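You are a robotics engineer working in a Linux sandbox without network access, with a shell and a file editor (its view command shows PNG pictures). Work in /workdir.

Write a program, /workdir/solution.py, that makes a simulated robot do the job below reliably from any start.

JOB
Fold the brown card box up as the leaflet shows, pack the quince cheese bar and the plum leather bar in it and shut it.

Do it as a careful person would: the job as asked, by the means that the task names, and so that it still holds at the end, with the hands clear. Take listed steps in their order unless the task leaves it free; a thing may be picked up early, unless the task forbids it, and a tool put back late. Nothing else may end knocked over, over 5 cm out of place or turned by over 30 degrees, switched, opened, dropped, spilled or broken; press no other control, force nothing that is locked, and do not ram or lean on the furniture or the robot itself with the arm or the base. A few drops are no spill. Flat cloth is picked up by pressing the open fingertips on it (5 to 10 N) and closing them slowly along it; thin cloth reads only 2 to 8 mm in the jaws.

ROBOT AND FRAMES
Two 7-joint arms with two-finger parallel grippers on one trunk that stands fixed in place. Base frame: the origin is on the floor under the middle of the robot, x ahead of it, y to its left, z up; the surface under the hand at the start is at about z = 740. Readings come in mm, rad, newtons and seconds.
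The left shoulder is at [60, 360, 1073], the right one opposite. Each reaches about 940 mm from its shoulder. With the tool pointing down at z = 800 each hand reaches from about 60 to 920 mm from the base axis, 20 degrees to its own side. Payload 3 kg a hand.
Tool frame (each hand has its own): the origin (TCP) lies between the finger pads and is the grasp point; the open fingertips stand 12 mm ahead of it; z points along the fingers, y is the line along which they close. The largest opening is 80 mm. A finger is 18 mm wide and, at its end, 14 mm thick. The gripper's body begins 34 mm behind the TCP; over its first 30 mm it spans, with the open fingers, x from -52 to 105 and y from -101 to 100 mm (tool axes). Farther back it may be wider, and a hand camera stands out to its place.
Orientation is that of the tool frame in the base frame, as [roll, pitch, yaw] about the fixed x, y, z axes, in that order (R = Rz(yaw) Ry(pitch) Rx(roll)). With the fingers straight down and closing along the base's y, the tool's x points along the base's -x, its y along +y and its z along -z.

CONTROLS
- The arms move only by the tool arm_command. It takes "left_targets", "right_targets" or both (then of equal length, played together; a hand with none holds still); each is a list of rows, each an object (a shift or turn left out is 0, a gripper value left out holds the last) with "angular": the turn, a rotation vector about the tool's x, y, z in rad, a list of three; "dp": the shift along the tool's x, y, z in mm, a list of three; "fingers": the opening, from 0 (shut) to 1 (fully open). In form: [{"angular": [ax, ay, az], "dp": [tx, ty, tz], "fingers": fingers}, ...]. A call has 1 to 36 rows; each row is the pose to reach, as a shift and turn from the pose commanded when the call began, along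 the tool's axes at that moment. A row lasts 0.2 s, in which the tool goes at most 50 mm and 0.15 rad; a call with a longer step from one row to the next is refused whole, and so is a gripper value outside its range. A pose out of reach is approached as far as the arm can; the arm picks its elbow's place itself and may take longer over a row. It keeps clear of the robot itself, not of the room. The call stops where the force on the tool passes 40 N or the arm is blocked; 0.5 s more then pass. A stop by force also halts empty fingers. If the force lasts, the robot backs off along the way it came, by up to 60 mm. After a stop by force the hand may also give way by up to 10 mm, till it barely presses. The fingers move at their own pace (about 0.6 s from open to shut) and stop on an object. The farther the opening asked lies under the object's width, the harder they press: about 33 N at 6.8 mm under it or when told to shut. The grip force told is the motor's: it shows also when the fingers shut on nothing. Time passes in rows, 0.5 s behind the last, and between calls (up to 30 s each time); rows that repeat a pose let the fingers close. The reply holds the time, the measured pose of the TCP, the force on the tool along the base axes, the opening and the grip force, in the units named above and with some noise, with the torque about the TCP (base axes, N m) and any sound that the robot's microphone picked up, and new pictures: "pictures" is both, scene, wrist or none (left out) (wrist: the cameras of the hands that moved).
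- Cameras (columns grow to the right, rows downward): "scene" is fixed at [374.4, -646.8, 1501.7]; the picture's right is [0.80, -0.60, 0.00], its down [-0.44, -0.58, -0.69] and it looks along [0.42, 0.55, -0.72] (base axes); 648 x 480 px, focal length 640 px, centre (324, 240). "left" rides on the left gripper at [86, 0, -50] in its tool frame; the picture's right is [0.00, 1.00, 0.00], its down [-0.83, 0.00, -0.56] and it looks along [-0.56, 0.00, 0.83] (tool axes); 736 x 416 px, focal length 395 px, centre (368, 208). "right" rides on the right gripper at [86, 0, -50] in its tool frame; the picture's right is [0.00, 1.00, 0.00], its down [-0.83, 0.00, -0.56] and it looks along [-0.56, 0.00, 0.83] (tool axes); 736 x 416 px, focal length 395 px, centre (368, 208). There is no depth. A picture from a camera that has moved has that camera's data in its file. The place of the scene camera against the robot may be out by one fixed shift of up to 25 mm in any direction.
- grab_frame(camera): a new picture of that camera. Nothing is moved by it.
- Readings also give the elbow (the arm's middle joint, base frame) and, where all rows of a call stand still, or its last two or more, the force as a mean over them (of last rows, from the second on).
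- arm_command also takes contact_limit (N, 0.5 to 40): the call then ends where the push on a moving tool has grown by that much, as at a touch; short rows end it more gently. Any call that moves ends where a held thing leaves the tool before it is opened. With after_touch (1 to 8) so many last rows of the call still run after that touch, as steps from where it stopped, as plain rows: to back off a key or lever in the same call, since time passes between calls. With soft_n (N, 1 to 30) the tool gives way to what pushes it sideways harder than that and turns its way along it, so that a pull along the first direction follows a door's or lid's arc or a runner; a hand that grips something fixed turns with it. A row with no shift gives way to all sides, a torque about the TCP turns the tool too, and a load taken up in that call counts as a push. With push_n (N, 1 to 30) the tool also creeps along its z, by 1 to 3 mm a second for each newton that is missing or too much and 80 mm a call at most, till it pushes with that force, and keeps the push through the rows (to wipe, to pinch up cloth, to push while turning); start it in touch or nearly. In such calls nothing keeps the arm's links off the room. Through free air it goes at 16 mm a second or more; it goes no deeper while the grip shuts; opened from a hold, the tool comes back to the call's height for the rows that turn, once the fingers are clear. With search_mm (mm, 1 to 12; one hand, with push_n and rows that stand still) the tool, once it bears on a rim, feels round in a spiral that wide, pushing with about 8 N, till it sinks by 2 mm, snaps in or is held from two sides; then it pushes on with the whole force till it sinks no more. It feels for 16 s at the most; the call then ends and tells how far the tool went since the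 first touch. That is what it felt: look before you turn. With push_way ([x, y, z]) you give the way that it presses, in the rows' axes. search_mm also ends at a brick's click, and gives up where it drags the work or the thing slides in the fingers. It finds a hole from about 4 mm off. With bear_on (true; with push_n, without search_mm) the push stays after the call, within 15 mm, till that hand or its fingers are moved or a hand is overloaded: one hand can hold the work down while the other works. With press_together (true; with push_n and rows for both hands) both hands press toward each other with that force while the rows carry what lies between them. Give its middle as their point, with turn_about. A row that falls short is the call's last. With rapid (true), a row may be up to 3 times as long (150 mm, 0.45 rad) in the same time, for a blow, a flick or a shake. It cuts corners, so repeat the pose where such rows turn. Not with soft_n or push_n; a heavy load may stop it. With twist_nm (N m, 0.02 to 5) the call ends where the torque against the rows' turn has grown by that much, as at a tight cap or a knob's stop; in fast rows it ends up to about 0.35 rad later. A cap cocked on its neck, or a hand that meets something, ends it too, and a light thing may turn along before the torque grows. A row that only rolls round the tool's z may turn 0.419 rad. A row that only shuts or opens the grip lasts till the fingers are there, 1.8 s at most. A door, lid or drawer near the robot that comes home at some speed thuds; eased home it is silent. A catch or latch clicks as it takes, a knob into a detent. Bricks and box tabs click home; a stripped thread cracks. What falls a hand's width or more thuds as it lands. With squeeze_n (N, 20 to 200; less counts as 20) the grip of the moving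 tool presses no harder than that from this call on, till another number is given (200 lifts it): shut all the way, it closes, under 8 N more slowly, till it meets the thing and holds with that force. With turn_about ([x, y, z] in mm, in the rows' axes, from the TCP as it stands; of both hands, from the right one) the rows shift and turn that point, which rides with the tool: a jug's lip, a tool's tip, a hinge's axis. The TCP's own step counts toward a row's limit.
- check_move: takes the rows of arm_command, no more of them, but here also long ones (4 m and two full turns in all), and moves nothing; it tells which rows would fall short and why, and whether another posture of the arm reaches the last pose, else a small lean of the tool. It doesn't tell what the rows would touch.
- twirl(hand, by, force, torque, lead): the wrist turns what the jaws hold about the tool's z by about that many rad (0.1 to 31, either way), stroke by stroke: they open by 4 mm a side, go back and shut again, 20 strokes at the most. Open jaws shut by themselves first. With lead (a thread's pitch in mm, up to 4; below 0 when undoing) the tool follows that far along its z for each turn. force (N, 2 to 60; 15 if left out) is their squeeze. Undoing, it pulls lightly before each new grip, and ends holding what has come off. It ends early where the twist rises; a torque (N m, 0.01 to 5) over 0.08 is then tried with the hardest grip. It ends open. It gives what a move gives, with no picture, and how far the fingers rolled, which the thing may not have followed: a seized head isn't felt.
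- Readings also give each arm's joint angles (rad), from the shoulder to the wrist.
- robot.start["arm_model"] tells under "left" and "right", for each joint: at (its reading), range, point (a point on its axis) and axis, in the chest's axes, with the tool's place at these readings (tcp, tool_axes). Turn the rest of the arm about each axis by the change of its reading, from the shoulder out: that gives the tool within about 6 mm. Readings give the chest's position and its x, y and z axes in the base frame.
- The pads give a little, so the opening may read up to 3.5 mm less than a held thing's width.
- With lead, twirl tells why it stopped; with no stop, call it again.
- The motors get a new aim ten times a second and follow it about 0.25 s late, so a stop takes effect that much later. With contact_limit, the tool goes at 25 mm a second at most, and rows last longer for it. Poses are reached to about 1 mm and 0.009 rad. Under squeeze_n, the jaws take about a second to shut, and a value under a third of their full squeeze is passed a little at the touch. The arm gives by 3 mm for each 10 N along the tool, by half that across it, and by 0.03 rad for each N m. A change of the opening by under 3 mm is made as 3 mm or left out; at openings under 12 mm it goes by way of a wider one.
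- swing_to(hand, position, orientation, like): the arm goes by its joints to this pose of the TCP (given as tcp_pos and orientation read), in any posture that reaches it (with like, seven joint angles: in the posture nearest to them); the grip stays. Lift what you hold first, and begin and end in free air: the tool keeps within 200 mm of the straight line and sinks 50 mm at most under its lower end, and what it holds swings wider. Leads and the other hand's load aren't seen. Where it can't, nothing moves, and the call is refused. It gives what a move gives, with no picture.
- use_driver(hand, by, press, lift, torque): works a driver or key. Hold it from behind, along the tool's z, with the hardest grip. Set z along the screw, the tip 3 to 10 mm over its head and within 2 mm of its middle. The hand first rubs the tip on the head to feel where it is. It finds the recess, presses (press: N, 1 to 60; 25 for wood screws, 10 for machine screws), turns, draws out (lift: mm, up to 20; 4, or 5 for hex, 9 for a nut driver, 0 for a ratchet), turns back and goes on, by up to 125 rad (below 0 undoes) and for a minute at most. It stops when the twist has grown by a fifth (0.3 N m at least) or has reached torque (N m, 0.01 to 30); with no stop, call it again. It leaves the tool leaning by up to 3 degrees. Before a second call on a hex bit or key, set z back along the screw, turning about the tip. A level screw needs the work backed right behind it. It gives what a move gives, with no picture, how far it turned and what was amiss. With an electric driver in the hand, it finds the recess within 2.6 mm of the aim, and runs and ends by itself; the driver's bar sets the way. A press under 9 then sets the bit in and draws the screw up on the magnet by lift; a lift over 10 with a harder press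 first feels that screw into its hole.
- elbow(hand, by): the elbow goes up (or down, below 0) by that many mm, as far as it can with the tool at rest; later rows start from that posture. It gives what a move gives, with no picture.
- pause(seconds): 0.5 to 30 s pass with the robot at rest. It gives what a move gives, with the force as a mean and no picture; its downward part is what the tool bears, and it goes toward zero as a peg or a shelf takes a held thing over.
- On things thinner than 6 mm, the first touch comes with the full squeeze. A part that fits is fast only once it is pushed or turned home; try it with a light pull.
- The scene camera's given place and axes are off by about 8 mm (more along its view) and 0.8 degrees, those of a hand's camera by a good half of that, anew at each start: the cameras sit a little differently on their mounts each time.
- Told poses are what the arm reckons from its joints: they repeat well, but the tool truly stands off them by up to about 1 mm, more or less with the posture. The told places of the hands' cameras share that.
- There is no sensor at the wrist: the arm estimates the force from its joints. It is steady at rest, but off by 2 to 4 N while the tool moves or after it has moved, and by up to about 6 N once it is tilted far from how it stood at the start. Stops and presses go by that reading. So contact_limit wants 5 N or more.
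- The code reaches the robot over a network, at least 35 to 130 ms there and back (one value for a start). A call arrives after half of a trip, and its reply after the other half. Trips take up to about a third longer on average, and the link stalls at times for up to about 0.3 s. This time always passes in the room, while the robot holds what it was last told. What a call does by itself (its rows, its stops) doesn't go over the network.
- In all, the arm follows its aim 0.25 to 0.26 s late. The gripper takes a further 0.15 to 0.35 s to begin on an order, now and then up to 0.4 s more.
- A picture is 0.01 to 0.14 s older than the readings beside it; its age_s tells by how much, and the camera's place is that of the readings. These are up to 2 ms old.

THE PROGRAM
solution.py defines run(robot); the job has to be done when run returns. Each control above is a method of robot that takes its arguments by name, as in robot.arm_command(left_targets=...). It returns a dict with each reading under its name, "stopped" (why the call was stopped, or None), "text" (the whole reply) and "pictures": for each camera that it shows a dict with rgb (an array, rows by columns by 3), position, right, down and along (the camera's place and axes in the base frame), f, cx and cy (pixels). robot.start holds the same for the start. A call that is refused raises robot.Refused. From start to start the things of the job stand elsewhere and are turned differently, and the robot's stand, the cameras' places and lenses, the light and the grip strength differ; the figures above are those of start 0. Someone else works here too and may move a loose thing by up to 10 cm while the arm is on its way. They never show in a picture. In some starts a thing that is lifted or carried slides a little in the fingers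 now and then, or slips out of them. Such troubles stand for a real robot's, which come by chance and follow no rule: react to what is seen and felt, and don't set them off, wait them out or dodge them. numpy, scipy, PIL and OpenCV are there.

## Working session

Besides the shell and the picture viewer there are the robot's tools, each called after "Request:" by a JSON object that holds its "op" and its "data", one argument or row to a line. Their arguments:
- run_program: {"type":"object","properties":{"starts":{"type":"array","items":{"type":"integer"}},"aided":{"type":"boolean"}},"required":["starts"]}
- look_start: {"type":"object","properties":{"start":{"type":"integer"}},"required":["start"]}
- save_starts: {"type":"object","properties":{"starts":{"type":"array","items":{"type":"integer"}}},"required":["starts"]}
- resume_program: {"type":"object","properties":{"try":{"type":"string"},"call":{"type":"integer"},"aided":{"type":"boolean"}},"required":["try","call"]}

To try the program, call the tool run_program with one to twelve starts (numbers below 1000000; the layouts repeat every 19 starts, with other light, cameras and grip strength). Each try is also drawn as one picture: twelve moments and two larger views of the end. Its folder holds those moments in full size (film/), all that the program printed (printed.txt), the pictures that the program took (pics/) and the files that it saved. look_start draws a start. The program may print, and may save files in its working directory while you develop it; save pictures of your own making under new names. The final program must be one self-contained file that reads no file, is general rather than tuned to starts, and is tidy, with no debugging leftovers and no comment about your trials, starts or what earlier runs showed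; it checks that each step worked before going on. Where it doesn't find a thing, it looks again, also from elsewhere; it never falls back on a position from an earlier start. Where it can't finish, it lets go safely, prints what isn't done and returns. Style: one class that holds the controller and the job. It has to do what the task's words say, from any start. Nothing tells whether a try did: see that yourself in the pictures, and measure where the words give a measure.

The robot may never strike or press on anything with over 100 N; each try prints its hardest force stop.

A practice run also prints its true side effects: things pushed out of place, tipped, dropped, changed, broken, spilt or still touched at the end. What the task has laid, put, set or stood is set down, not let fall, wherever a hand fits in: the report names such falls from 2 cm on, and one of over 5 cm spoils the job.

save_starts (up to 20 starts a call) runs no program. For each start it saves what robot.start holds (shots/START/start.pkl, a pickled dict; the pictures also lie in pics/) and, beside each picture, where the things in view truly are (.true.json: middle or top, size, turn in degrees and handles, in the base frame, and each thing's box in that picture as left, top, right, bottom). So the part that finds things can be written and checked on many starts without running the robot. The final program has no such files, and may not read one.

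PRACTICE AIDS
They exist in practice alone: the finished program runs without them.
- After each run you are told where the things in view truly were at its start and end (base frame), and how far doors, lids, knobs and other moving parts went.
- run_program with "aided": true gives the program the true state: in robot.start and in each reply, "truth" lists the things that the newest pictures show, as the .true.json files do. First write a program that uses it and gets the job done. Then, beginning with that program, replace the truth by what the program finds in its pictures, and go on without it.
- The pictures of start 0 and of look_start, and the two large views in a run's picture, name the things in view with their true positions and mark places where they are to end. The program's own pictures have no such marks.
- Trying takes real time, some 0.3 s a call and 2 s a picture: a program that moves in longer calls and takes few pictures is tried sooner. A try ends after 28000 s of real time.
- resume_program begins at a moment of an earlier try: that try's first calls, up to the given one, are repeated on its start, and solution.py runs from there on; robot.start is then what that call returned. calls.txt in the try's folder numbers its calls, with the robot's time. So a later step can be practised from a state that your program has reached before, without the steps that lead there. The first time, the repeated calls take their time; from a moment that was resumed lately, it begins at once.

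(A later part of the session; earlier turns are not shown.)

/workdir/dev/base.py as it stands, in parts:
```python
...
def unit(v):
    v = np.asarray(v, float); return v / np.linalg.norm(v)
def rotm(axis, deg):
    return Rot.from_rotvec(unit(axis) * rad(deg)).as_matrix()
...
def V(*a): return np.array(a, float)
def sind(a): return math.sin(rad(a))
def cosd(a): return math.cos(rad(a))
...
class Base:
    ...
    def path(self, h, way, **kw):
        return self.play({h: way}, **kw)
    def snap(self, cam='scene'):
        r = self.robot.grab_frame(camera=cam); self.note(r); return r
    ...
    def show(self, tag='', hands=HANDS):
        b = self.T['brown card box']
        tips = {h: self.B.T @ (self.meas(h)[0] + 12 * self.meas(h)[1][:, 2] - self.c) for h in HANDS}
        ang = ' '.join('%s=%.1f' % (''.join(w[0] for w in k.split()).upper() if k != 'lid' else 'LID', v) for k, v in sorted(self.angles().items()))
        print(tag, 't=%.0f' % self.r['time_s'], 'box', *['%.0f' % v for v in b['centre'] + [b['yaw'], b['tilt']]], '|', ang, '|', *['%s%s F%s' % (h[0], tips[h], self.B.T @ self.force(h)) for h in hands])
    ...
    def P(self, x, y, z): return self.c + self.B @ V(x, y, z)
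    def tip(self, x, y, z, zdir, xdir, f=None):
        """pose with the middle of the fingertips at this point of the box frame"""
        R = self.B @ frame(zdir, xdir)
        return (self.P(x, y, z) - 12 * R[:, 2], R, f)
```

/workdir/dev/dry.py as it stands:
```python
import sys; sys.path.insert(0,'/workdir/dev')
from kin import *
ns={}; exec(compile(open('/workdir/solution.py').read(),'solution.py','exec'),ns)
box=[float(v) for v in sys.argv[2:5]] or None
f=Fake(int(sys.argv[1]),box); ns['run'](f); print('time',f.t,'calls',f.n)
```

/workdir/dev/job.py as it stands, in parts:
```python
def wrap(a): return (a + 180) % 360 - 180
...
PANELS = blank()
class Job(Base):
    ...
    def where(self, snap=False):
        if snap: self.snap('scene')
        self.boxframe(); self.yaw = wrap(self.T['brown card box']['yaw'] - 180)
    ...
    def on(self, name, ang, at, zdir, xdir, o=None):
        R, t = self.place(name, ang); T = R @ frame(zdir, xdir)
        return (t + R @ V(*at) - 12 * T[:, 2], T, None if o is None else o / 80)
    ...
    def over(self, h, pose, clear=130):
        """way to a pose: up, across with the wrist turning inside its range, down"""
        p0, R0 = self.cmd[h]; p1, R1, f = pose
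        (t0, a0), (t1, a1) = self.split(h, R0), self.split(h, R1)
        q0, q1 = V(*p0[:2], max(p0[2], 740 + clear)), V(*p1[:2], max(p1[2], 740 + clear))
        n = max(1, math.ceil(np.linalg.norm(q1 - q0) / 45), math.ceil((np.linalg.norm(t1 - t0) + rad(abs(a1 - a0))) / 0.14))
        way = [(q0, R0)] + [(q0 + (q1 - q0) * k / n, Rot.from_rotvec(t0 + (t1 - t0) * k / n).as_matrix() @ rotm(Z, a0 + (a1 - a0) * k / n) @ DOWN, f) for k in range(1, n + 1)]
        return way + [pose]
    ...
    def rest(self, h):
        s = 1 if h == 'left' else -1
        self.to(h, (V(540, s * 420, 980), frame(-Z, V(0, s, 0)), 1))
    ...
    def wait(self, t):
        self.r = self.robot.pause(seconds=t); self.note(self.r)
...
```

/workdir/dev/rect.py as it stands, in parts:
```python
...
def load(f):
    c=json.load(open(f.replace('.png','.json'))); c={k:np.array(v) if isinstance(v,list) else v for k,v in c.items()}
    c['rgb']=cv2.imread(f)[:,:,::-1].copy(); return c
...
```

View /workdir/pics/leaf.png

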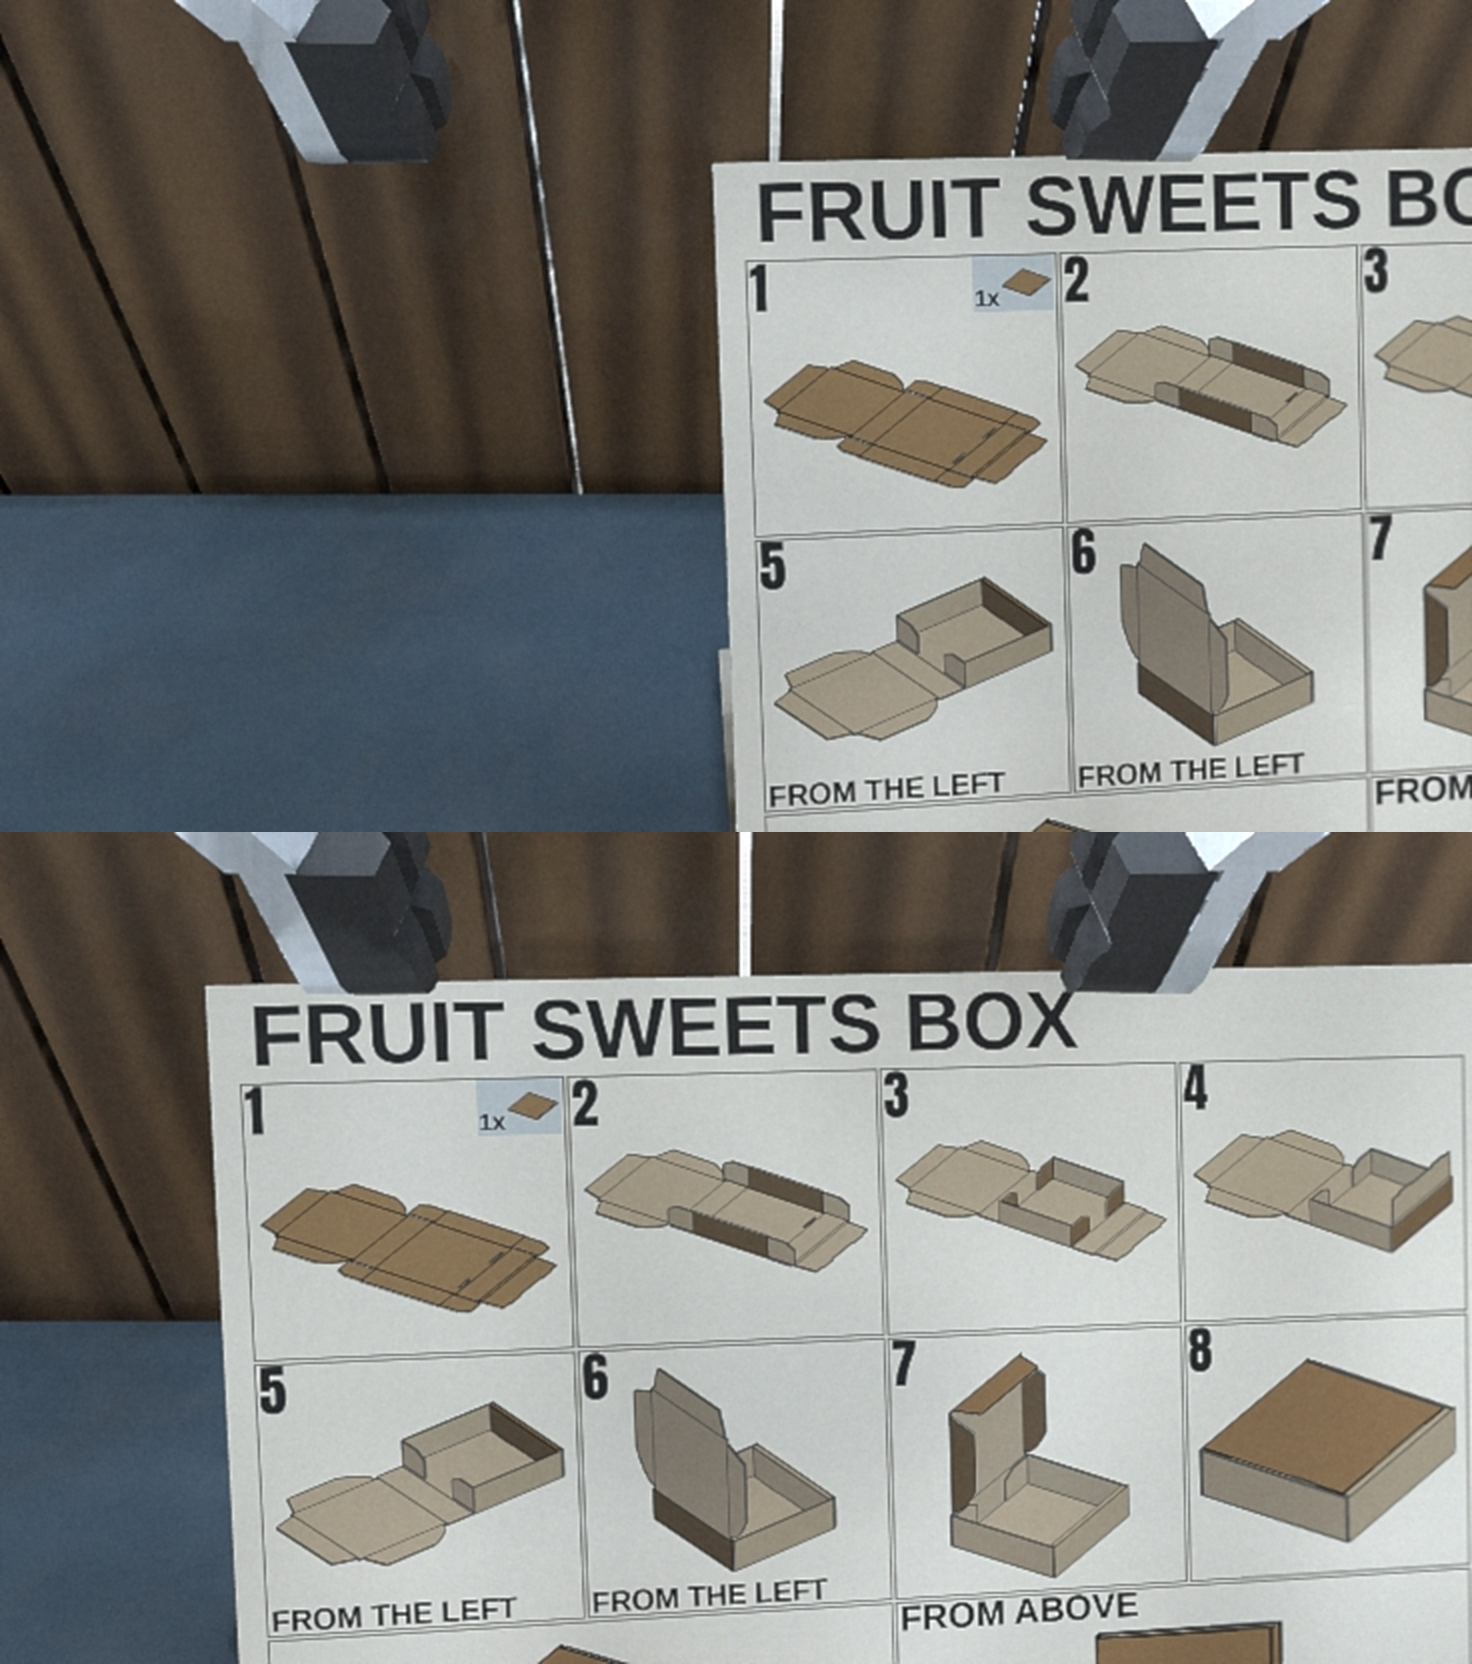

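View /workdir/runs/031_start14/film.png

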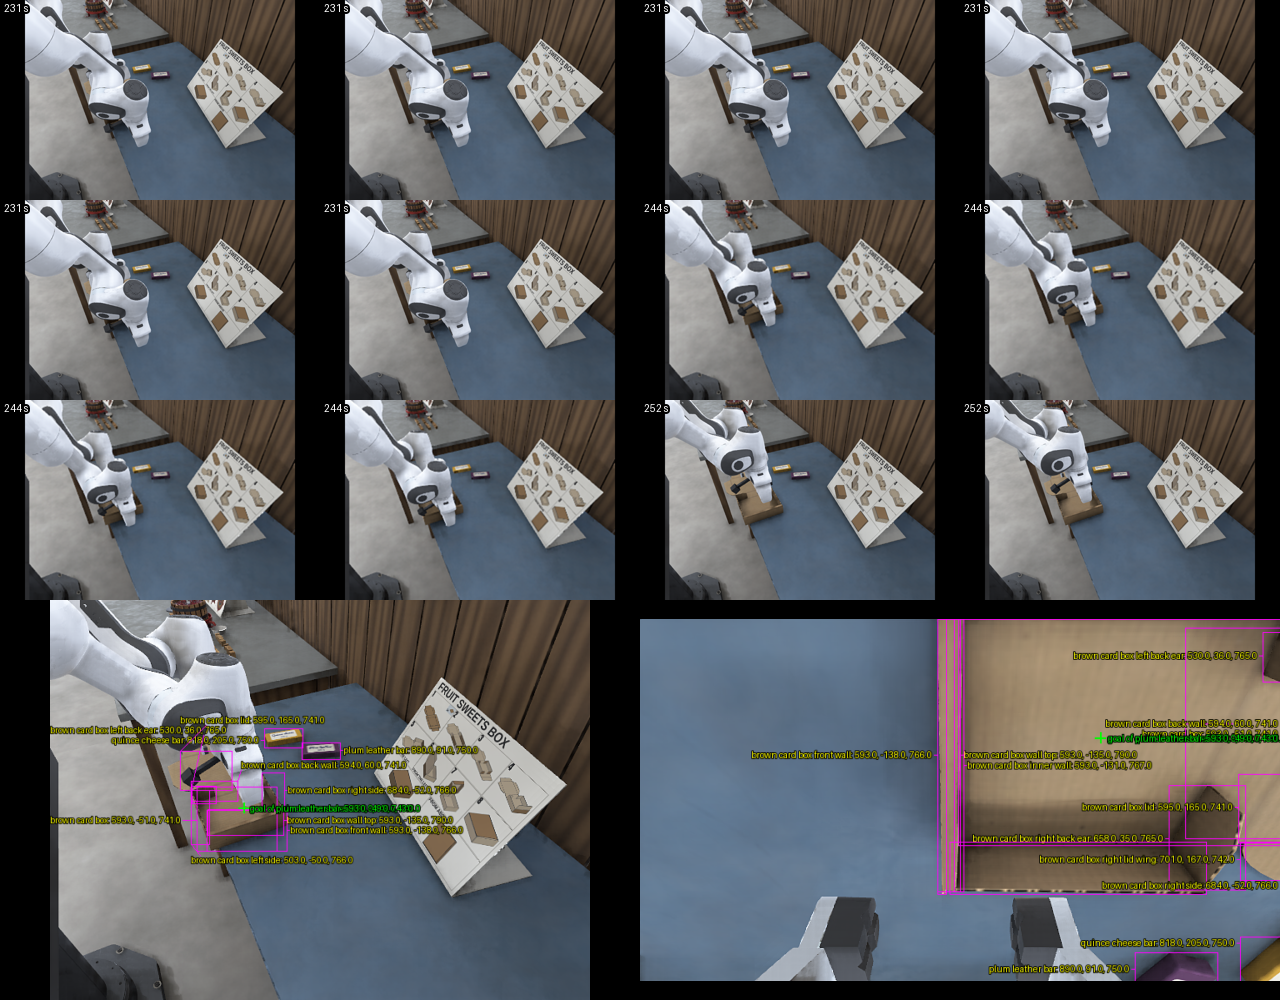

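```bash
cd /workdir; cat > dev/lid.py <<'EOF'
    # ---- lid parts, lid flat on the table
    def own(self, h): return Y * np.sign((self.B.T @ V(0, 1 if h == 'left' else -1, 0))[1])
    def where2(self, cam=None):
        if cam: self.snap(cam)
        t = self.T['back wall']; a = unit(t['axis']); x = -a
        self.B = np.column_stack([unit(x * [1, 1, 0]), np.cross(Z, unit(x * [1, 1, 0])), Z]); self.yaw = math.degrees(math.atan2(self.B[1, 0], self.B[0, 0]))
        self.c = V(*t['pivot'][:2], 740) + 86.5 * self.B[:, 1]
    def tipped(self, a, at, zdir, xdir, o):
        Q = rotm(X, a); o0 = V(0, -86.5, 1.5)
        return self.tip(*(o0 + Q @ (V(*at) - o0)), Q @ zdir, Q @ xdir, o / 80)
    def tip_up(self, h, cx, cy):
        xd = self.B.T @ -X
        pose = lambda a, o, up=0: self.tipped(a, (0, 83.2, 24 + up), -Z, xd, o)
        self.path(h, self.over(h, pose(0, 40, 50), 100) + [pose(0, 40)], astep=0.145)
        self.path(h, [pose(0, 0)]); self.show('grip o %.1f' % self.r[h + '_opening'], [h])
        self.path(h, [pose(a, 0) for a in np.linspace(0, 92, 13)[1:]], astep=0.145); self.wait(6); self.snap(h); self.show('tipped', [h])
        way = [pose(a, 0) for a in np.linspace(92, 52, 6)[1:]]
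        self.c = V(cx, cy, 740); self.B = rotm(Z, round(self.yaw / 180) * 180)
        self.path(h, way + [pose(52, 0)], astep=0.145)
        self.path(h, [pose(50, 40), pose(50, 40), pose(50, 40), pose(50, 40, 60)]); self.snap(h); self.show('rest', [h])
    def crease(self, h, name, at, last, t=6):
        _, o0, d = PANELS[name]; out = V(*d, 0); hinge = V(*o0, 0) + at * np.cross(Z, out) * np.sign(np.cross(Z, out).sum())
        xd = self.B.T @ (Y if h == 'left' else -Y)
        def pose(th, o, r=18): return self.on(name, {name: th}, hinge + out * r + Z * 1.5, -out, xd, o)
        self.path(h, self.over(h, pose(90, 50, 90), 110) + [pose(55, 50, 90), pose(20, 50, 70), pose(20, 50)], astep=0.145)
        self.path(h, [pose(20, 0)])
        self.path(h, [pose(t, 0) for t in np.linspace(20, 105, 11)[1:]], astep=0.145); self.show('bent', [h])
        self.path(h, [pose(80, 0), pose(62, 0), pose(60, 40), pose(60, 40), pose(70, 60, 70)], astep=0.145)
        self.where2(); self.show('bent', [h])
        if not last: return
        def fork(phi, o, press):
            M = V(-54, 3 - press) + V(cosd(phi), sind(phi)) * (14 + o / 2)
            return self.tip(*(hinge + out * M[0] + Z * M[1]), out * sind(phi) - Z * cosd(phi), xd, o / 80)
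        self.path(h, [fork(10, 80, -55), fork(10, 80, -3)])
        steps = list(zip(np.r_[np.linspace(12, 27, 7), [27] * 7], np.linspace(76, last, 14), [8] * 14))
        self.path(h, [fork(10, 80, 2), fork(10, 80, 8), fork(10, 80, 8)] + [fork(*a) for a in steps]); self.wait(t); self.snap(h); self.show('flat', [h])
        self.path(h, [fork(*a) for a in steps[-3:2:-2]] + [fork(17, 68, -5), fork(10, 68, -60)]); self.snap(h); self.show('rest', [h])
    def turn(self, h, s, xd, px, py, deg):
        """carry by a wing; (px, py): where the lid's middle goes"""
        self.where2()
        def pose(o, r=16): return self.on(('wing', s), {('wing', s): 90}, (s * (87 + r), -215, 1.5), V(-s, 0, 0), xd, o)
        self.path(h, self.over(h, pose(40, 70), 110) + [pose(40)], astep=0.145)
        self.path(h, [pose(0)])
        p0, R0, _ = pose(0)
        m0 = self.P(0, -216, 0); B1 = rotm(Z, self.yaw + deg); m1 = V(px, py, 740)
        way = []
        n = max(4, int(abs(deg) / 8) + 1)
        for t in np.linspace(0, 1, n + 1)[1:]:
            Q = rotm(Z, deg * t)
            way.append((m0 + (m1 - m0) * t + Q @ (p0 - m0) + Z * (1 if t < 1 else 0), Q @ R0))
        self.B = B1; self.c = m1 + 216 * B1[:, 1]
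        self.path(h, way, astep=0.145)
        self.path(h, [pose(40)])
        self.path(h, [pose(40, 85)]); self.where2(h); self.show('turned', [h])
    def tip_back(self, h, a0, cx, cy):
        self.where2(); xd = self.B.T @ -X
        pose = lambda a, o, up=0: self.tipped(a, (0, 83.2, 24 + up), -Z, xd, o)
        self.path(h, self.over(h, pose(a0, 70, 60), 200) + [pose(a0, 70)], astep=0.145)
        self.path(h, [pose(a0, 0)]); self.show('grip o %.1f' % self.r[h + '_opening'], [h])
        way = [pose(a, 0) for a in np.linspace(a0, 0, 8)[1:]]
        self.c = V(cx, cy, 740); self.B = rotm(Z, round(self.yaw / 180) * 180)
        self.path(h, way + [pose(0, 0)], astep=0.145)
        self.path(h, [pose(0, 40), pose(0, 40), pose(0, 40), pose(0, 40, 100)]); self.snap(h); self.show('rest', [h])
EOF
cat > dev/e3.py <<'EOF'

def run(robot):
    j = Job(robot)
    j.edge = 523.5
    j.snap('left'); j.snap('right'); j.where(True)
    j.rest('right')
    j.where2(); print(j.c, j.yaw)
    j.tip_up('left', j.edge + 87, -70)
    j.where2()
    s = 1 if j.B[0, 0] < 0 else -1
    j.crease('left', ('wing', s), -232, 13)
    j.turn('left', s, -Y, j.edge + 81.5, 100, wrap(-90 - j.yaw))
    j.crease('left', 'flap', 0, 0)
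    j.rest('left')
    j.turn('right', s, -Y, j.edge + 87, -130, wrap(0 - j.yaw))
    j.crease('right', ('wing', -s), -232, 13)
    j.tip_back('right', j.T['back wall']['now'], j.edge + 110, 80)
    j.rest('right'); j.snap('scene'); j.show('end')
EOF
cat dev/base.py dev/job.py dev/lid.py dev/e3.py > solution.py
python3 - <<'EOF'
import json
for t in json.load(open('/workdir/shots/0/pics/000_scene.true.json'))['things']:
    if 'back wall' in t['name'] or t['name']=='brown card box': print(t)
import numpy as np, math
a=math.radians(-155-180); print('box x axis', math.cos(a), math.sin(a))
EOF
sed -n 125,135p runs/031_start14/calls.txt | cut -c1-150
```

```text
{'name': 'brown card box', 'centre': [685.0, -94.0, 741.0], 'size': [183.0, 173.0, 3.0], 'yaw': -155.0, 'tilt': 0, 'foot_top_z': [740.0, 743.0], 'box': [196, 229, 353, 352]}
{'name': 'brown card box back wall', 'centre': [733.0, -194.0, 741.0], 'moves': 'turns', 'axis': [-0.9, -0.43, 0.0], 'pivot': [722.0, -172.0, 741.0], 'now': -0.0, 'shut_open': [90.0, 0.0], 'box': [298, 265, 382, 366]}
box x axis 0.90630778703665 0.4226182617406992
125 247.7 s arm_command
126 249.0 s arm_command
127 250.2 s arm_command
128 250.2 s grab_frame
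129 251.4 s arm_command
130 251.5 s grab_frame
```

```bash
cd /workdir; python3 - <<'EOF'
s=open('dev/lid.py').read()
s=s.replace("""        if cam: self.snap(cam)
        t = self.T['back wall']""","""        if cam: self.snap(cam)
        if 'Fake' in str(self.robot): self.yaw = math.degrees(math.atan2(self.B[1, 0], self.B[0, 0])); self.T['back wall']['now'] = 50; return
        t = self.T['back wall']""")
open('dev/lid.py','w').write(s)
EOF
cat dev/base.py dev/job.py dev/lid.py dev/e3.py > solution.py; python3 dev/dry.py 14 593 -51 180 | cut -c1-170
```

```text
[593. -51. 740.] 180.0
grip o 0.0 t=7 box 593 -51 741 360 0 | BW=50.0 | l[-0.  83.2 24. ] F[0. 0. 0.]
tipped t=16 box 593 -51 741 360 0 | BW=50.0 | l[   0.  -114.9  170.3] F[0. 0. 0.]
rest t=20 box 593 -51 741 360 0 | BW=50.0 | l[  0.  -40.6 184.5] F[0. 0. 0.]
bent t=32 box 593 -51 741 360 0 | BW=50.0 | l[  82.3 -232.    18.9] F[0. 0. 0.]
bent t=35 box 593 -51 741 360 0 | BW=50.0 | l[ 110.9 -232.    67.3] F[0. 0. 0.]
   [fake call 12]  left LOW 7 hand
flat t=47 box 593 -51 741 360 0 | BW=50.0 | l[  51.3 -232.     4.3] F[0. 0. 0.]
rest t=49 box 593 -51 741 360 0 | BW=50.0 | l[  80.3 -232.    71.3] F[0. 0. 0.]
turned t=56 box 593 -51 741 360 0 | BW=50.0 | l[  87.  -215.    86.5] F[0. 0. 0.]
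   [fake call 21]  left SHORT 52 0.32 left LIMIT j6 [0.72, 0.84, -0.37, 1.8, -2.44, -0.57, 1.53]
bent t=68 box 593 -51 741 360 0 | BW=50.0 | l[   0.  -292.9   18.9] F[0. 0. 0.]
   [fake call 22]  left SHORT 39 0.24
bent t=70 box 593 -51 741 360 0 | BW=50.0 | l[   0.  -321.5   67.3] F[0. 0. 0.]
   [fake call 23]  left SHORT 66 0.35 left LIMIT j6 [0.7, 0.35, -0.81, 2.08, -2.85, -0.57, 1.52]
turned t=83 box 593 -51 741 360 0 | BW=50.0 | r[  87.  -215.    86.5] F[0. 0. 0.]
   [fake call 31]  right SHORT 46 0.28 right LIMIT j6 [0.53, 0.81, -0.19, 1.79, -2.74, -0.57, 1.7]
bent t=92 box 593 -51 741 360 0 | BW=50.0 | r[ -82.3 -232.    18.9] F[0. 0. 0.]
   [fake call 32]  right SHORT 33 0.20 right LIMIT j5 [0.98, 0.55, -0.56, 2.07, -2.78, -0.3, 1.79]
bent t=95 box 593 -51 741 360 0 | BW=50.0 | r[-110.9 -232.    67.3] F[0. 0. 0.]
   [fake call 33]  right SHORT 41 0.24 right LIMIT j6 [0.56, 0.81, -0.21, 1.76, -2.78, -0.58, 1.74]
   [fake call 34]  right SHORT 75 0.44 right LOW 4 cam right LIMIT j6 [0.35, 0.88, -0.05, 1.72, -2.78, -0.58, 1.61]
flat t=107 box 593 -51 741 360 0 | BW=50.0 | r[ -51.3 -232.     4.3] F[0. 0. 0.]
   [fake call 35]  right SHORT 75 0.43 right LOW 6 cam right LIMIT j6 [0.53, 0.68, -0.2, 1.85, -2.78, -0.58, 1.66]
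rest t=109 box 593 -51 741 360 0 | BW=50.0 | r[ -80.3 -232.    71.3] F[0. 0. 0.]
   [fake call 36]  right SHORT 69 0.41
   [fake call 37]  right SHORT 38 0.24
grip o 0.0 t=115 box 593 -51 741 360 0 | BW=50.0 | r[  0.    5.3 146. ] F[0. 0. 0.]
rest t=119 box 593 -51 741 360 0 | BW=50.0 | r[  0.   83.2 124. ] F[0. 0. 0.]
end t=123 box 593 -51 741 360 0 | BW=50.0 | l[-93.5 340.  228. ] F[0. 0. 0.] r[ -93.5 -500.   228. ] F[0. 0. 0.]
time 123.19999999999997 calls 40
```

```bash
cd /workdir; cat > dev/e3.py <<'EOF'

def run(robot):
    j = Job(robot)
    j.edge = 523.5
    j.snap('left'); j.snap('right'); j.where(True)
    j.rest('right')
    j.where2(); print(j.c, j.yaw)
    j.tip_up('left', j.edge + 87, -70)
    j.where2()
    s = 1 if j.B[0, 0] < 0 else -1
    j.crease('left', ('wing', s), -232, 13)
    j.rest('left')
    j.turn('right', s, -Y, j.edge + 81.5, -160, wrap(-90 - j.yaw))
    j.crease('right', 'flap', 0, 0)
    j.turn('right', s, -Y, j.edge + 87, -145, wrap(0 - j.yaw))
    j.crease('right', ('wing', -s), -232, 13)
    j.tip_back('right', j.T['back wall']['now'], j.edge + 110, 80)
    j.rest('right'); j.snap('scene'); j.show('end')
EOF
cat dev/base.py dev/job.py dev/lid.py dev/e3.py > solution.py; python3 dev/dry.py 14 593 -51 180 | grep -E "fake|Error" | cut -c1-170
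```

```text
   [fake call 12]  left LOW 7 hand
   [fake call 15]  right LIMIT j7 [1.44, 1.05, -0.74, 1.56, 0.86, 0.88, 1.95]
   [fake call 16]  right LIMIT j7 [1.44, 1.05, -0.74, 1.56, 0.86, 0.88, 1.95]
   [fake call 20]  right SHORT 26 0.14 right LIMIT j6 [1.99, 1.5, -0.8, 2.53, 0.69, -0.49, -0.33]
   [fake call 21]  right SHORT 26 0.14 right LIMIT j6 [1.99, 1.5, -0.8, 2.53, 0.69, -0.49, -0.33]
   [fake call 22]  right SHORT 23 0.13
   [fake call 29]  right SHORT 20 0.11 right LIMIT j6 [1.99, 1.55, -0.8, 2.54, 0.65, -0.53, -0.25]
   [fake call 30]  right SHORT 20 0.11 right LIMIT j6 [1.99, 1.55, -0.8, 2.54, 0.65, -0.53, -0.25]
   [fake call 31]  right SHORT 18 0.11
   [fake call 34]  right LOW 7 hand
```

```bash
cd /workdir; python3 - <<'EOF'
s=open('dev/lid.py').read()
s=s.replace("""        self.path(h, [pose(20, 0)])
        self.path(h, [pose(t, 0) for t in np.linspace(20, 105""","""        self.path(h, [pose(20, 0)]); print(self.r[h + '_joint angles'])
        self.path(h, [pose(t, 0) for t in np.linspace(20, 105""")
open('dev/lid.py','w').write(s)
EOF
cat dev/base.py dev/job.py dev/lid.py dev/e3.py > solution.py
```

```text
(no output)
```

Request:
{"op": "resume_program", "data": {
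  "try": "031_start14",
  "call": 130,
  "aided": true
}}

```text
start 14: the program ran to its end; ended at 392 s after 56 calls; force stops 1, the hardest at 40 N; side effects: none; picture: runs/032_start14/film.png
truly, at the start (base frame, mm): brown card box middle [729.0, -227.0, 741.0], turned -179.0 degrees; quince cheese bar middle [818.0, 205.0, 750.0], turned -9.0 degrees; brown card box inside top [729.0, -229.0, 743.0], turned -179.0 degrees; plum leather bar middle [890.0, 91.0, 750.0], turned -19.0 degrees; brown card box right side middle [613.0, -229.0, 741.0], turned to 0.0 degrees (shut 90.0, open 0.0); brown card box right back ear middle [615.0, -339.0, 741.0], turned to 0.0 degrees (shut 90.0, open 0.0); brown card box right front ear middle [612.0, -116.0, 741.0], turned to -0.0 degrees (shut 90.0, open 0.0); brown card box back wall middle [730.0, -338.0, 741.0], turned to -0.0 degrees (shut 90.0, open 0.0); brown card box right lid wing middle [626.0, -448.0, 741.0], turned to 0.0 degrees (shut 90.0, open 0.0); brown card box front wall middle [727.0, -116.0, 741.0], turned to -0.0 degrees (shut 90.0, open 0.0); brown card box wall top middle [727.0, -89.0, 741.0], turned to -0.0 degrees (shut 90.0, open 0.0); brown card box inner wall middle [726.0, -62.0, 741.0], turned to 0.0 degrees (shut 90.0, open 0.0); brown card box lid middle [732.0, -443.0, 741.0], turned to 0.0 degrees (shut 90.0, open 0.0); brown card box left side middle [844.0, -225.0, 741.0], turned to 0.0 degrees (shut 90.0, open 0.0); brown card box left back ear middle [846.0, -336.0, 741.0], turned to 0.0 degrees (shut 90.0, open 0.0); brown card box left front ear middle [843.0, -113.0, 741.0], turned to -0.0 degrees (shut 90.0, open 0.0)
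truly, at the end (base frame, mm): brown card box middle [588.0, -43.0, 794.0], turned -154.0 degrees; quince cheese bar middle [818.0, 205.0, 750.0], turned -9.0 degrees; plum leather bar middle [890.0, 91.0, 750.0], turned -19.0 degrees; brown card box right lid wing middle [599.0, -263.0, 760.0], turned to 87.3 degrees (shut 90.0, open 0.0); brown card box lid flap middle [718.0, -305.0, 757.0], turned to 50.4 degrees (shut 90.0, open 0.0); brown card box lid middle [676.0, -221.0, 742.0], turned to -0.3 degrees (shut 90.0, open 0.0); brown card box right back ear middle [567.0, -146.0, 761.0], turned to 84.9 degrees (shut 90.0, open 0.0); brown card box right side middle [512.0, -97.0, 814.0], turned to 89.2 degrees (shut 90.0, open 0.0); brown card box left lid wing middle [756.0, -185.0, 760.0], turned to 90.2 degrees (shut 90.0, open 0.0); brown card box back wall middle [629.0, -126.0, 742.0], turned to 38.0 degrees (shut 90.0, open 0.0); brown card box left back ear middle [683.0, -88.0, 761.0], turned to 84.9 degrees (shut 90.0, open 0.0)
truly, parts that move: brown card box right side turns from 90 (shut) to 0 (open) degrees: 0 at the start, 0 to 91.6 on the way, 89.2 at the end; brown card box right back ear turns from 90 (shut) to 0 (open) degrees: 0 at the start, 0 to 89.6 on the way, 84.9 at the end; brown card box right front ear turns from 90 (shut) to 0 (open) degrees: -0 at the start, -0 to 90.2 on the way, 90 at the end; brown card box back wall turns from 90 (shut) to 0 (open) degrees: -0 at the start, -0.3 to 90 on the way, 38 at the end; brown card box right lid wing turns from 90 (shut) to 0 (open) degrees: 0 at the start, 0 to 159.5 on the way, 87.3 at the end; brown card box front wall turns from 90 (shut) to 0 (open) degrees: -0 at the start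, -0 to 90.5 on the way, 89.4 at the end; brown card box wall top turns from 90 (shut) to 0 (open) degrees: -0 at the start, -0 to 98.3 on the way, 90.7 at the end; brown card box inner wall turns from 90 (shut) to 0 (open) degrees: 0 at the start, 0 to 110.8 on the way, 88.4 at the end
 52.1 -230.9   11. ] F[ 9.9  2.2 15.8]
rest t=305 box 616 -58 787 0 32 | BW=31.9 FW=89.5 IW=98.8 LBE=84.2 LFE=90.0 LLW=94.0 LS=89.5 RBE=84.0 RFE=90.0 RS=89.3 WT=80.2 | l[  80.6 -231.8   71.1] F[ 0.2  1.5 -0.8]
turned t=321 box 811 -163 785 89 30 | BW=31.6 FW=89.5 IW=98.8 LBE=84.2 LFE=90.0 LLW=89.8 LS=89.5 RBE=83.9 RFE=90.0 RS=89.3 WT=80.2 | r[  86.7 -216.4   86.9] F[ 0.8  0.8 -0.3]
[0.539, 0.602, 0.084, 2.524, -2.505, 1.241, 1.518]
bent t=334 box 810 -163 787 89 31 | BW=31.7 FW=89.5 IW=98.8 LBE=84.2 LFE=90.0 LLW=89.8 LS=89.5 LF=103.4 RBE=83.9 RFE=90.0 RS=89.3 WT=80.2 | r[  -0.3 -293.4   20. ] F[0.9 2.7 0.4]
bent t=337 box 809 -165 787 89 32 | BW=32.1 FW=89.5 IW=98.8 LBE=84.2 LFE=90.0 LLW=89.8 LS=89.5 LF=51.1 RBE=84.0 RFE=90.0 RS=89.3 WT=80.2 | r[  -0.2 -320.9   67.3] F[1.  3.3 1.6]
turned t=348 box 611 59 787 180 32 | BW=32.1 FW=89.5 IW=98.8 LBE=84.2 LFE=90.0 LLW=90.2 LS=89.4 LF=51.0 RBE=84.0 RFE=90.0 RS=89.3 WT=80.2 | r[  86.9 -216.4   87.2] F[ 2.  -1.3  0.2]
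[0.682, 0.6, -0.04, 2.52, -2.489, 1.197, 1.58]
bent t=359 box 612 61 785 -180 30 | BW=31.0 FW=89.5 IW=98.8 LBE=84.0 LFE=90.0 LLW=90.2 LS=89.4 LF=50.8 RBE=83.7 RFE=90.0 RLW=103.9 RS=89.3 WT=80.2 | r[ -82.2 -231.9   19.9] F[-2.  -1.   2.8]
bent t=362 box 613 60 785 180 31 | BW=30.9 FW=89.5 IW=98.8 LBE=84.0 LFE=90.0 LLW=90.2 LS=89.4 LF=50.8 RBE=83.7 RFE=90.0 RLW=51.2 RS=89.3 WT=80.2 | r[-110.2 -233.2   66.8] F[ 0.2 -1.8 -1.7]
flat t=374 box 614 60 786 180 31 | BW=30.8 FW=89.5 IW=98.8 LBE=84.0 LFE=90.0 LLW=90.2 LS=89.4 LF=50.8 RBE=83.7 RFE=90.0 RLW=159.5 RS=89.3 WT=80.2 | r[ -51.6 -231.2   10.9] F[-8.3 -0.8 18.9]
rest t=377 box 618 70 765 180 16 | BW=30.7 FW=89.5 IW=98.8 LBE=83.9 LFE=90.0 LLW=90.2 LS=89.4 LF=50.8 RBE=83.7 RFE=90.0 RLW=94.2 RS=89.3 WT=80.2 | r[ -79.8 -232.3   71.6] F[-0.3 -0.6 -0.2]
grip o 0.0 t=383 box 618 73 741 180 0 | BW=29.6 FW=89.5 IW=98.8 LBE=83.6 LFE=90.0 LLW=90.2 LS=89.4 LID=-1.6 LF=50.8 RBE=83.3 RFE=90.0 RLW=94.2 RS=89.2 WT=80.2 | r[  0.9  47.3 108.4] F[-0.1 -1.8  0.3]
   stopped: stopped in row 8 (right hand): the force on the tool passed its limit at 40 N (the reading
rest t=388 box 630 117 795 180 38 | BW=38.3 FW=89.4 IW=88.4 LBE=85.0 LFE=90.0 LLW=90.2 LS=89.3 LF=50.5 RBE=84.9 RFE=90.0 RLW=87.3 RS=89.2 WT=90.7 | r[ -0.6  83.4 123.5] F[-0.1 -2.2  1.2]
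end t=392 box 588 -43 794 -154 38 | BW=38.0 FW=89.4 IW=88.4 LBE=84.9 LFE=90.0 LLW=90.2 LS=89.3 LF=50.4 RBE=84.9 RFE=90.0 RLW=87.3 RS=89.2 WT=90.7 | l[-92.5 340.  228.1] F[ 0.4 -2.9 -1.5] r[ -94.2 -500.6  223.9] F[ 0.3 -1.2 -0.1]
```

```bash
cd /workdir; cut -c1-230 runs/032_start14/printed.txt | head -14
```

```text
[593.1 -51.5 740. ] 179.42706130231653
grip o 9.4 t=260 box 593 -51 742 0 0 | FW=89.6 IW=99.8 LBE=82.0 LFE=89.6 LS=91.6 RBE=81.6 RFE=89.6 RS=91.6 WT=80.7 | l[ 0.  83.1 24.4] F[ 1.6  1.4 -1.6]
tipped t=270 box 594 41 828 -1 90 | BW=90.0 FW=90.5 IW=99.5 LBE=89.6 LFE=90.0 LS=89.5 RBE=89.6 RFE=90.0 RS=89.3 WT=81.0 | l[  -0.1 -115.5  171.5] F[ 4.9  4.4 -2.4]
rest t=273 box 611 -51 794 0 37 | BW=37.5 FW=89.5 IW=98.8 LBE=85.1 LFE=90.0 LS=89.5 RBE=84.9 RFE=90.0 RS=89.3 WT=80.2 | l[ -0.7 -40.  184.5] F[-0.1  2.5 -3.9]
[0.742, 0.599, -0.096, 2.525, -2.494, 1.175, 1.607]
bent t=288 box 611 -56 789 0 33 | BW=33.1 FW=89.5 IW=98.8 LBE=84.5 LFE=90.0 LLW=104.3 LS=89.5 RBE=84.2 RFE=90.0 RS=89.3 WT=80.2 | l[  82.7 -231.6   19. ] F[-0.3  1.3  0.8]
bent t=291 box 611 -56 787 0 32 | BW=32.4 FW=89.5 IW=98.8 LBE=84.3 LFE=90.0 LLW=51.4 LS=89.5 RBE=84.1 RFE=90.0 RS=89.3 WT=80.2 | l[ 110.4 -233.4   67.8] F[ 1.6  1.4 -1.5]
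flat t=303 box 612 -57 788 0 32 | BW=32.2 FW=89.5 IW=98.8 LBE=84.3 LFE=90.0 LLW=159.2 LS=89.5 RBE=84.0 RFE=90.0 RS=89.3 WT=80.2 | l[  52.1 -230.9   11. ] F[ 9.9  2.2 15.8]
rest t=305 box 616 -58 787 0 32 | BW=31.9 FW=89.5 IW=98.8 LBE=84.2 LFE=90.0 LLW=94.0 LS=89.5 RBE=84.0 RFE=90.0 RS=89.3 WT=80.2 | l[  80.6 -231.8   71.1] F[ 0.2  1.5 -0.8]
turned t=321 box 811 -163 785 89 30 | BW=31.6 FW=89.5 IW=98.8 LBE=84.2 LFE=90.0 LLW=89.8 LS=89.5 RBE=83.9 RFE=90.0 RS=89.3 WT=80.2 | r[  86.7 -216.4   86.9] F[ 0.8  0.8 -0.3]
[0.539, 0.602, 0.084, 2.524, -2.505, 1.241, 1.518]
bent t=334 box 810 -163 787 89 31 | BW=31.7 FW=89.5 IW=98.8 LBE=84.2 LFE=90.0 LLW=89.8 LS=89.5 LF=103.4 RBE=83.9 RFE=90.0 RS=89.3 WT=80.2 | r[  -0.3 -293.4   20. ] F[0.9 2.7 0.4]
bent t=337 box 809 -165 787 89 32 | BW=32.1 FW=89.5 IW=98.8 LBE=84.2 LFE=90.0 LLW=89.8 LS=89.5 LF=51.1 RBE=84.0 RFE=90.0 RS=89.3 WT=80.2 | r[  -0.2 -320.9   67.3] F[1.  3.3 1.6]
turned t=348 box 611 59 787 180 32 | BW=32.1 FW=89.5 IW=98.8 LBE=84.2 LFE=90.0 LLW=90.2 LS=89.4 LF=51.0 RBE=84.0 RFE=90.0 RS=89.3 WT=80.2 | r[  86.9 -216.4   87.2] F[ 2.  -1.3  0.2]
```

View /workdir/runs/032_start14/film.png

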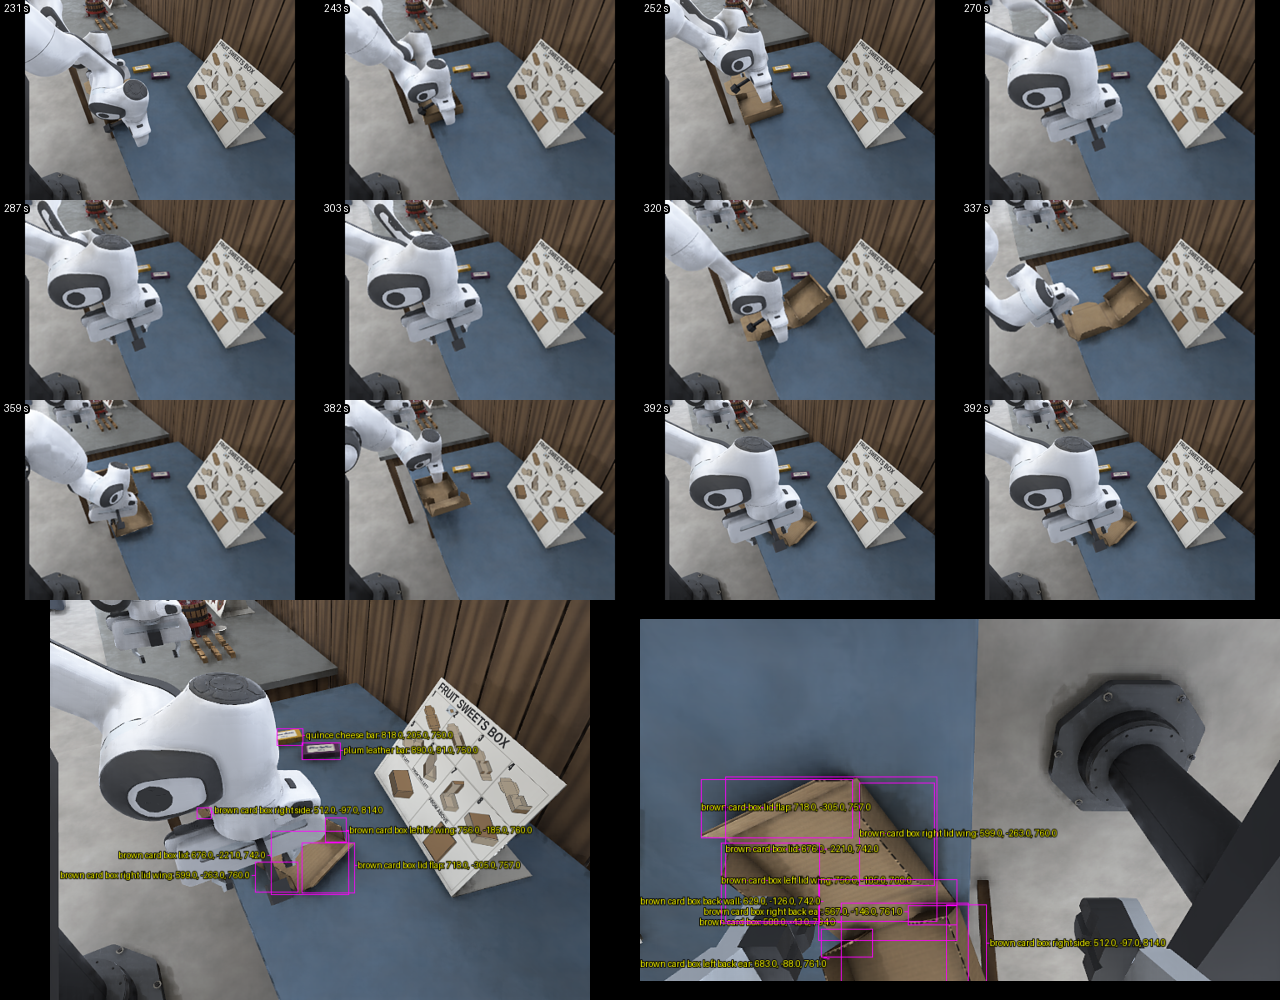

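```bash
cd /workdir; python3 - <<'EOF'
import json, math, numpy as np
for s in range(19):
    T={}
    for c in ['scene','left','right']:
        for t in json.load(open(f'shots/{s}/pics/000_{c}.true.json'))['things']: T[t['name']]=t
    o='%2d box %s %4.0f |'%(s,T['brown card box']['centre'][:2],(T['brown card box']['yaw'])%360-180)
    for n in ('quince cheese bar','plum leather bar'):
        if n not in T: o+=' --'; continue
        x,y,_=T[n]['centre']; dl=math.hypot(x-60,y-360); dr=math.hypot(x-60,y+360)
        sy=360 if dl<dr else -360
        rel=(T[n]['yaw']-math.degrees(math.atan2(y-sy,x-60))+90)%180-90
        o+=' (%d,%d) d=%.0f rel=%.0f sz%s|'%(x,y,min(dl,dr),rel,T[n]['size'])
    print(o, [n for n in T if 'box' not in n and 'bar' not in n])
EOF
grep -n "" runs/032_start14/calls.txt | tail -14
```

```text
 0 box [685.0, -94.0]   25 | (622,224) d=578 rel=78 sz[110.0, 48.0, 20.0]| (845,185) d=804 rel=-79 sz[110.0, 48.0, 20.0]| []
 1 box [676.0, -277.0]  -20 | (605,43) d=630 rel=84 sz[110.0, 48.0, 20.0]| (833,47) d=834 rel=65 sz[110.0, 48.0, 20.0]| []
 2 box [647.0, -337.0]   -3 | (622,-62) d=636 rel=55 sz[110.0, 48.0, 20.0]| (744,-57) d=748 rel=-31 sz[110.0, 48.0, 20.0]| []
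 3 box [684.0, -155.0]  -25 | (582,165) d=557 rel=73 sz[110.0, 48.0, 20.0]| (766,89) d=756 rel=-53 sz[110.0, 48.0, 20.0]| []
 4 box [691.0, -253.0]  -25 | (600,0) d=649 rel=-11 sz[110.0, 48.0, 20.0]| (768,27) d=782 rel=52 sz[110.0, 48.0, 20.0]| []
 5 box [702.0, -107.0]   -5 | (687,233) d=640 rel=-84 sz[110.0, 48.0, 20.0]| (808,105) d=790 rel=14 sz[110.0, 48.0, 20.0]| []
 6 box [675.0, -325.0]  -23 | (661,-36) d=683 rel=-49 sz[110.0, 48.0, 20.0]| (848,-23) d=857 rel=50 sz[110.0, 48.0, 20.0]| []
 7 box [701.0, -188.0]    2 | (660,140) d=639 rel=71 sz[110.0, 48.0, 20.0]| (881,165) d=844 rel=-51 sz[110.0, 48.0, 20.0]| []
 8 box [699.0, -194.0]    0 | (585,156) d=563 rel=-72 sz[110.0, 48.0, 20.0]| (702,111) d=689 rel=-80 sz[110.0, 48.0, 20.0]| []
 9 box [701.0, -274.0]  -32 | (710,-15) d=736 rel=-86 sz[110.0, 48.0, 20.0]| (911,-126) d=883 rel=-81 sz[110.0, 48.0, 20.0]| []
10 box [691.0, -227.0]   22 | (692,91) d=687 rel=68 sz[110.0, 48.0, 20.0]| (870,74) d=859 rel=-55 sz[110.0, 48.0, 20.0]| []
11 box [674.0, -275.0]    7 | (681,17) d=709 rel=4 sz[110.0, 48.0, 20.0]| (819,15) d=834 rel=71 sz[110.0, 48.0, 20.0]| []
12 box [701.0, -136.0]   -3 | (732,117) d=715 rel=87 sz[110.0, 48.0, 20.0]| (885,94) d=867 rel=-51 sz[110.0, 48.0, 20.0]| []
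13 box [701.0, -147.0]    6 | (667,112) d=656 rel=-36 sz[110.0, 48.0, 20.0]| (899,167) d=861 rel=8 sz[110.0, 48.0, 20.0]| []
14 box [729.0, -227.0]    1 | (818,205) d=774 rel=3 sz[110.0, 48.0, 20.0]| (890,91) d=873 rel=-1 sz[110.0, 48.0, 20.0]| []
15 box [716.0, -325.0]   -3 | (699,141) d=675 rel=69 sz[110.0, 48.0, 20.0]| (646,-64) d=657 rel=-27 sz[110.0, 48.0, 20.0]| []
16 box [715.0, -208.0]   -8 | (609,119) d=600 rel=-77 sz[110.0, 48.0, 20.0]| (769,155) d=738 rel=-23 sz[110.0, 48.0, 20.0]| []
17 box [696.0, -177.0]   -1 | (634,200) d=596 rel=68 sz[110.0, 48.0, 20.0]| (783,111) d=765 rel=61 sz[110.0, 48.0, 20.0]| []
18 box [664.0, -221.0]   -9 | (731,35) d=746 rel=22 sz[110.0, 48.0, 20.0]| (650,201) d=611 rel=-22 sz[110.0, 48.0, 20.0]| []
173:173 361.9 s arm_command
174:174 363.9 s arm_command
175:175 367.9 s arm_command
176:176 374.4 s pause
177:177 374.5 s grab_frame
178:178 376.8 s arm_command
179:179 376.8 s grab_frame
180:180 381.8 s arm_command
181:181 383.2 s arm_command
182:182 385.6 s arm_command
183:183 387.5 s arm_command
184:184 387.6 s grab_frame
185:185 391.5 s arm_command
186:186 391.6 s grab_frame
```

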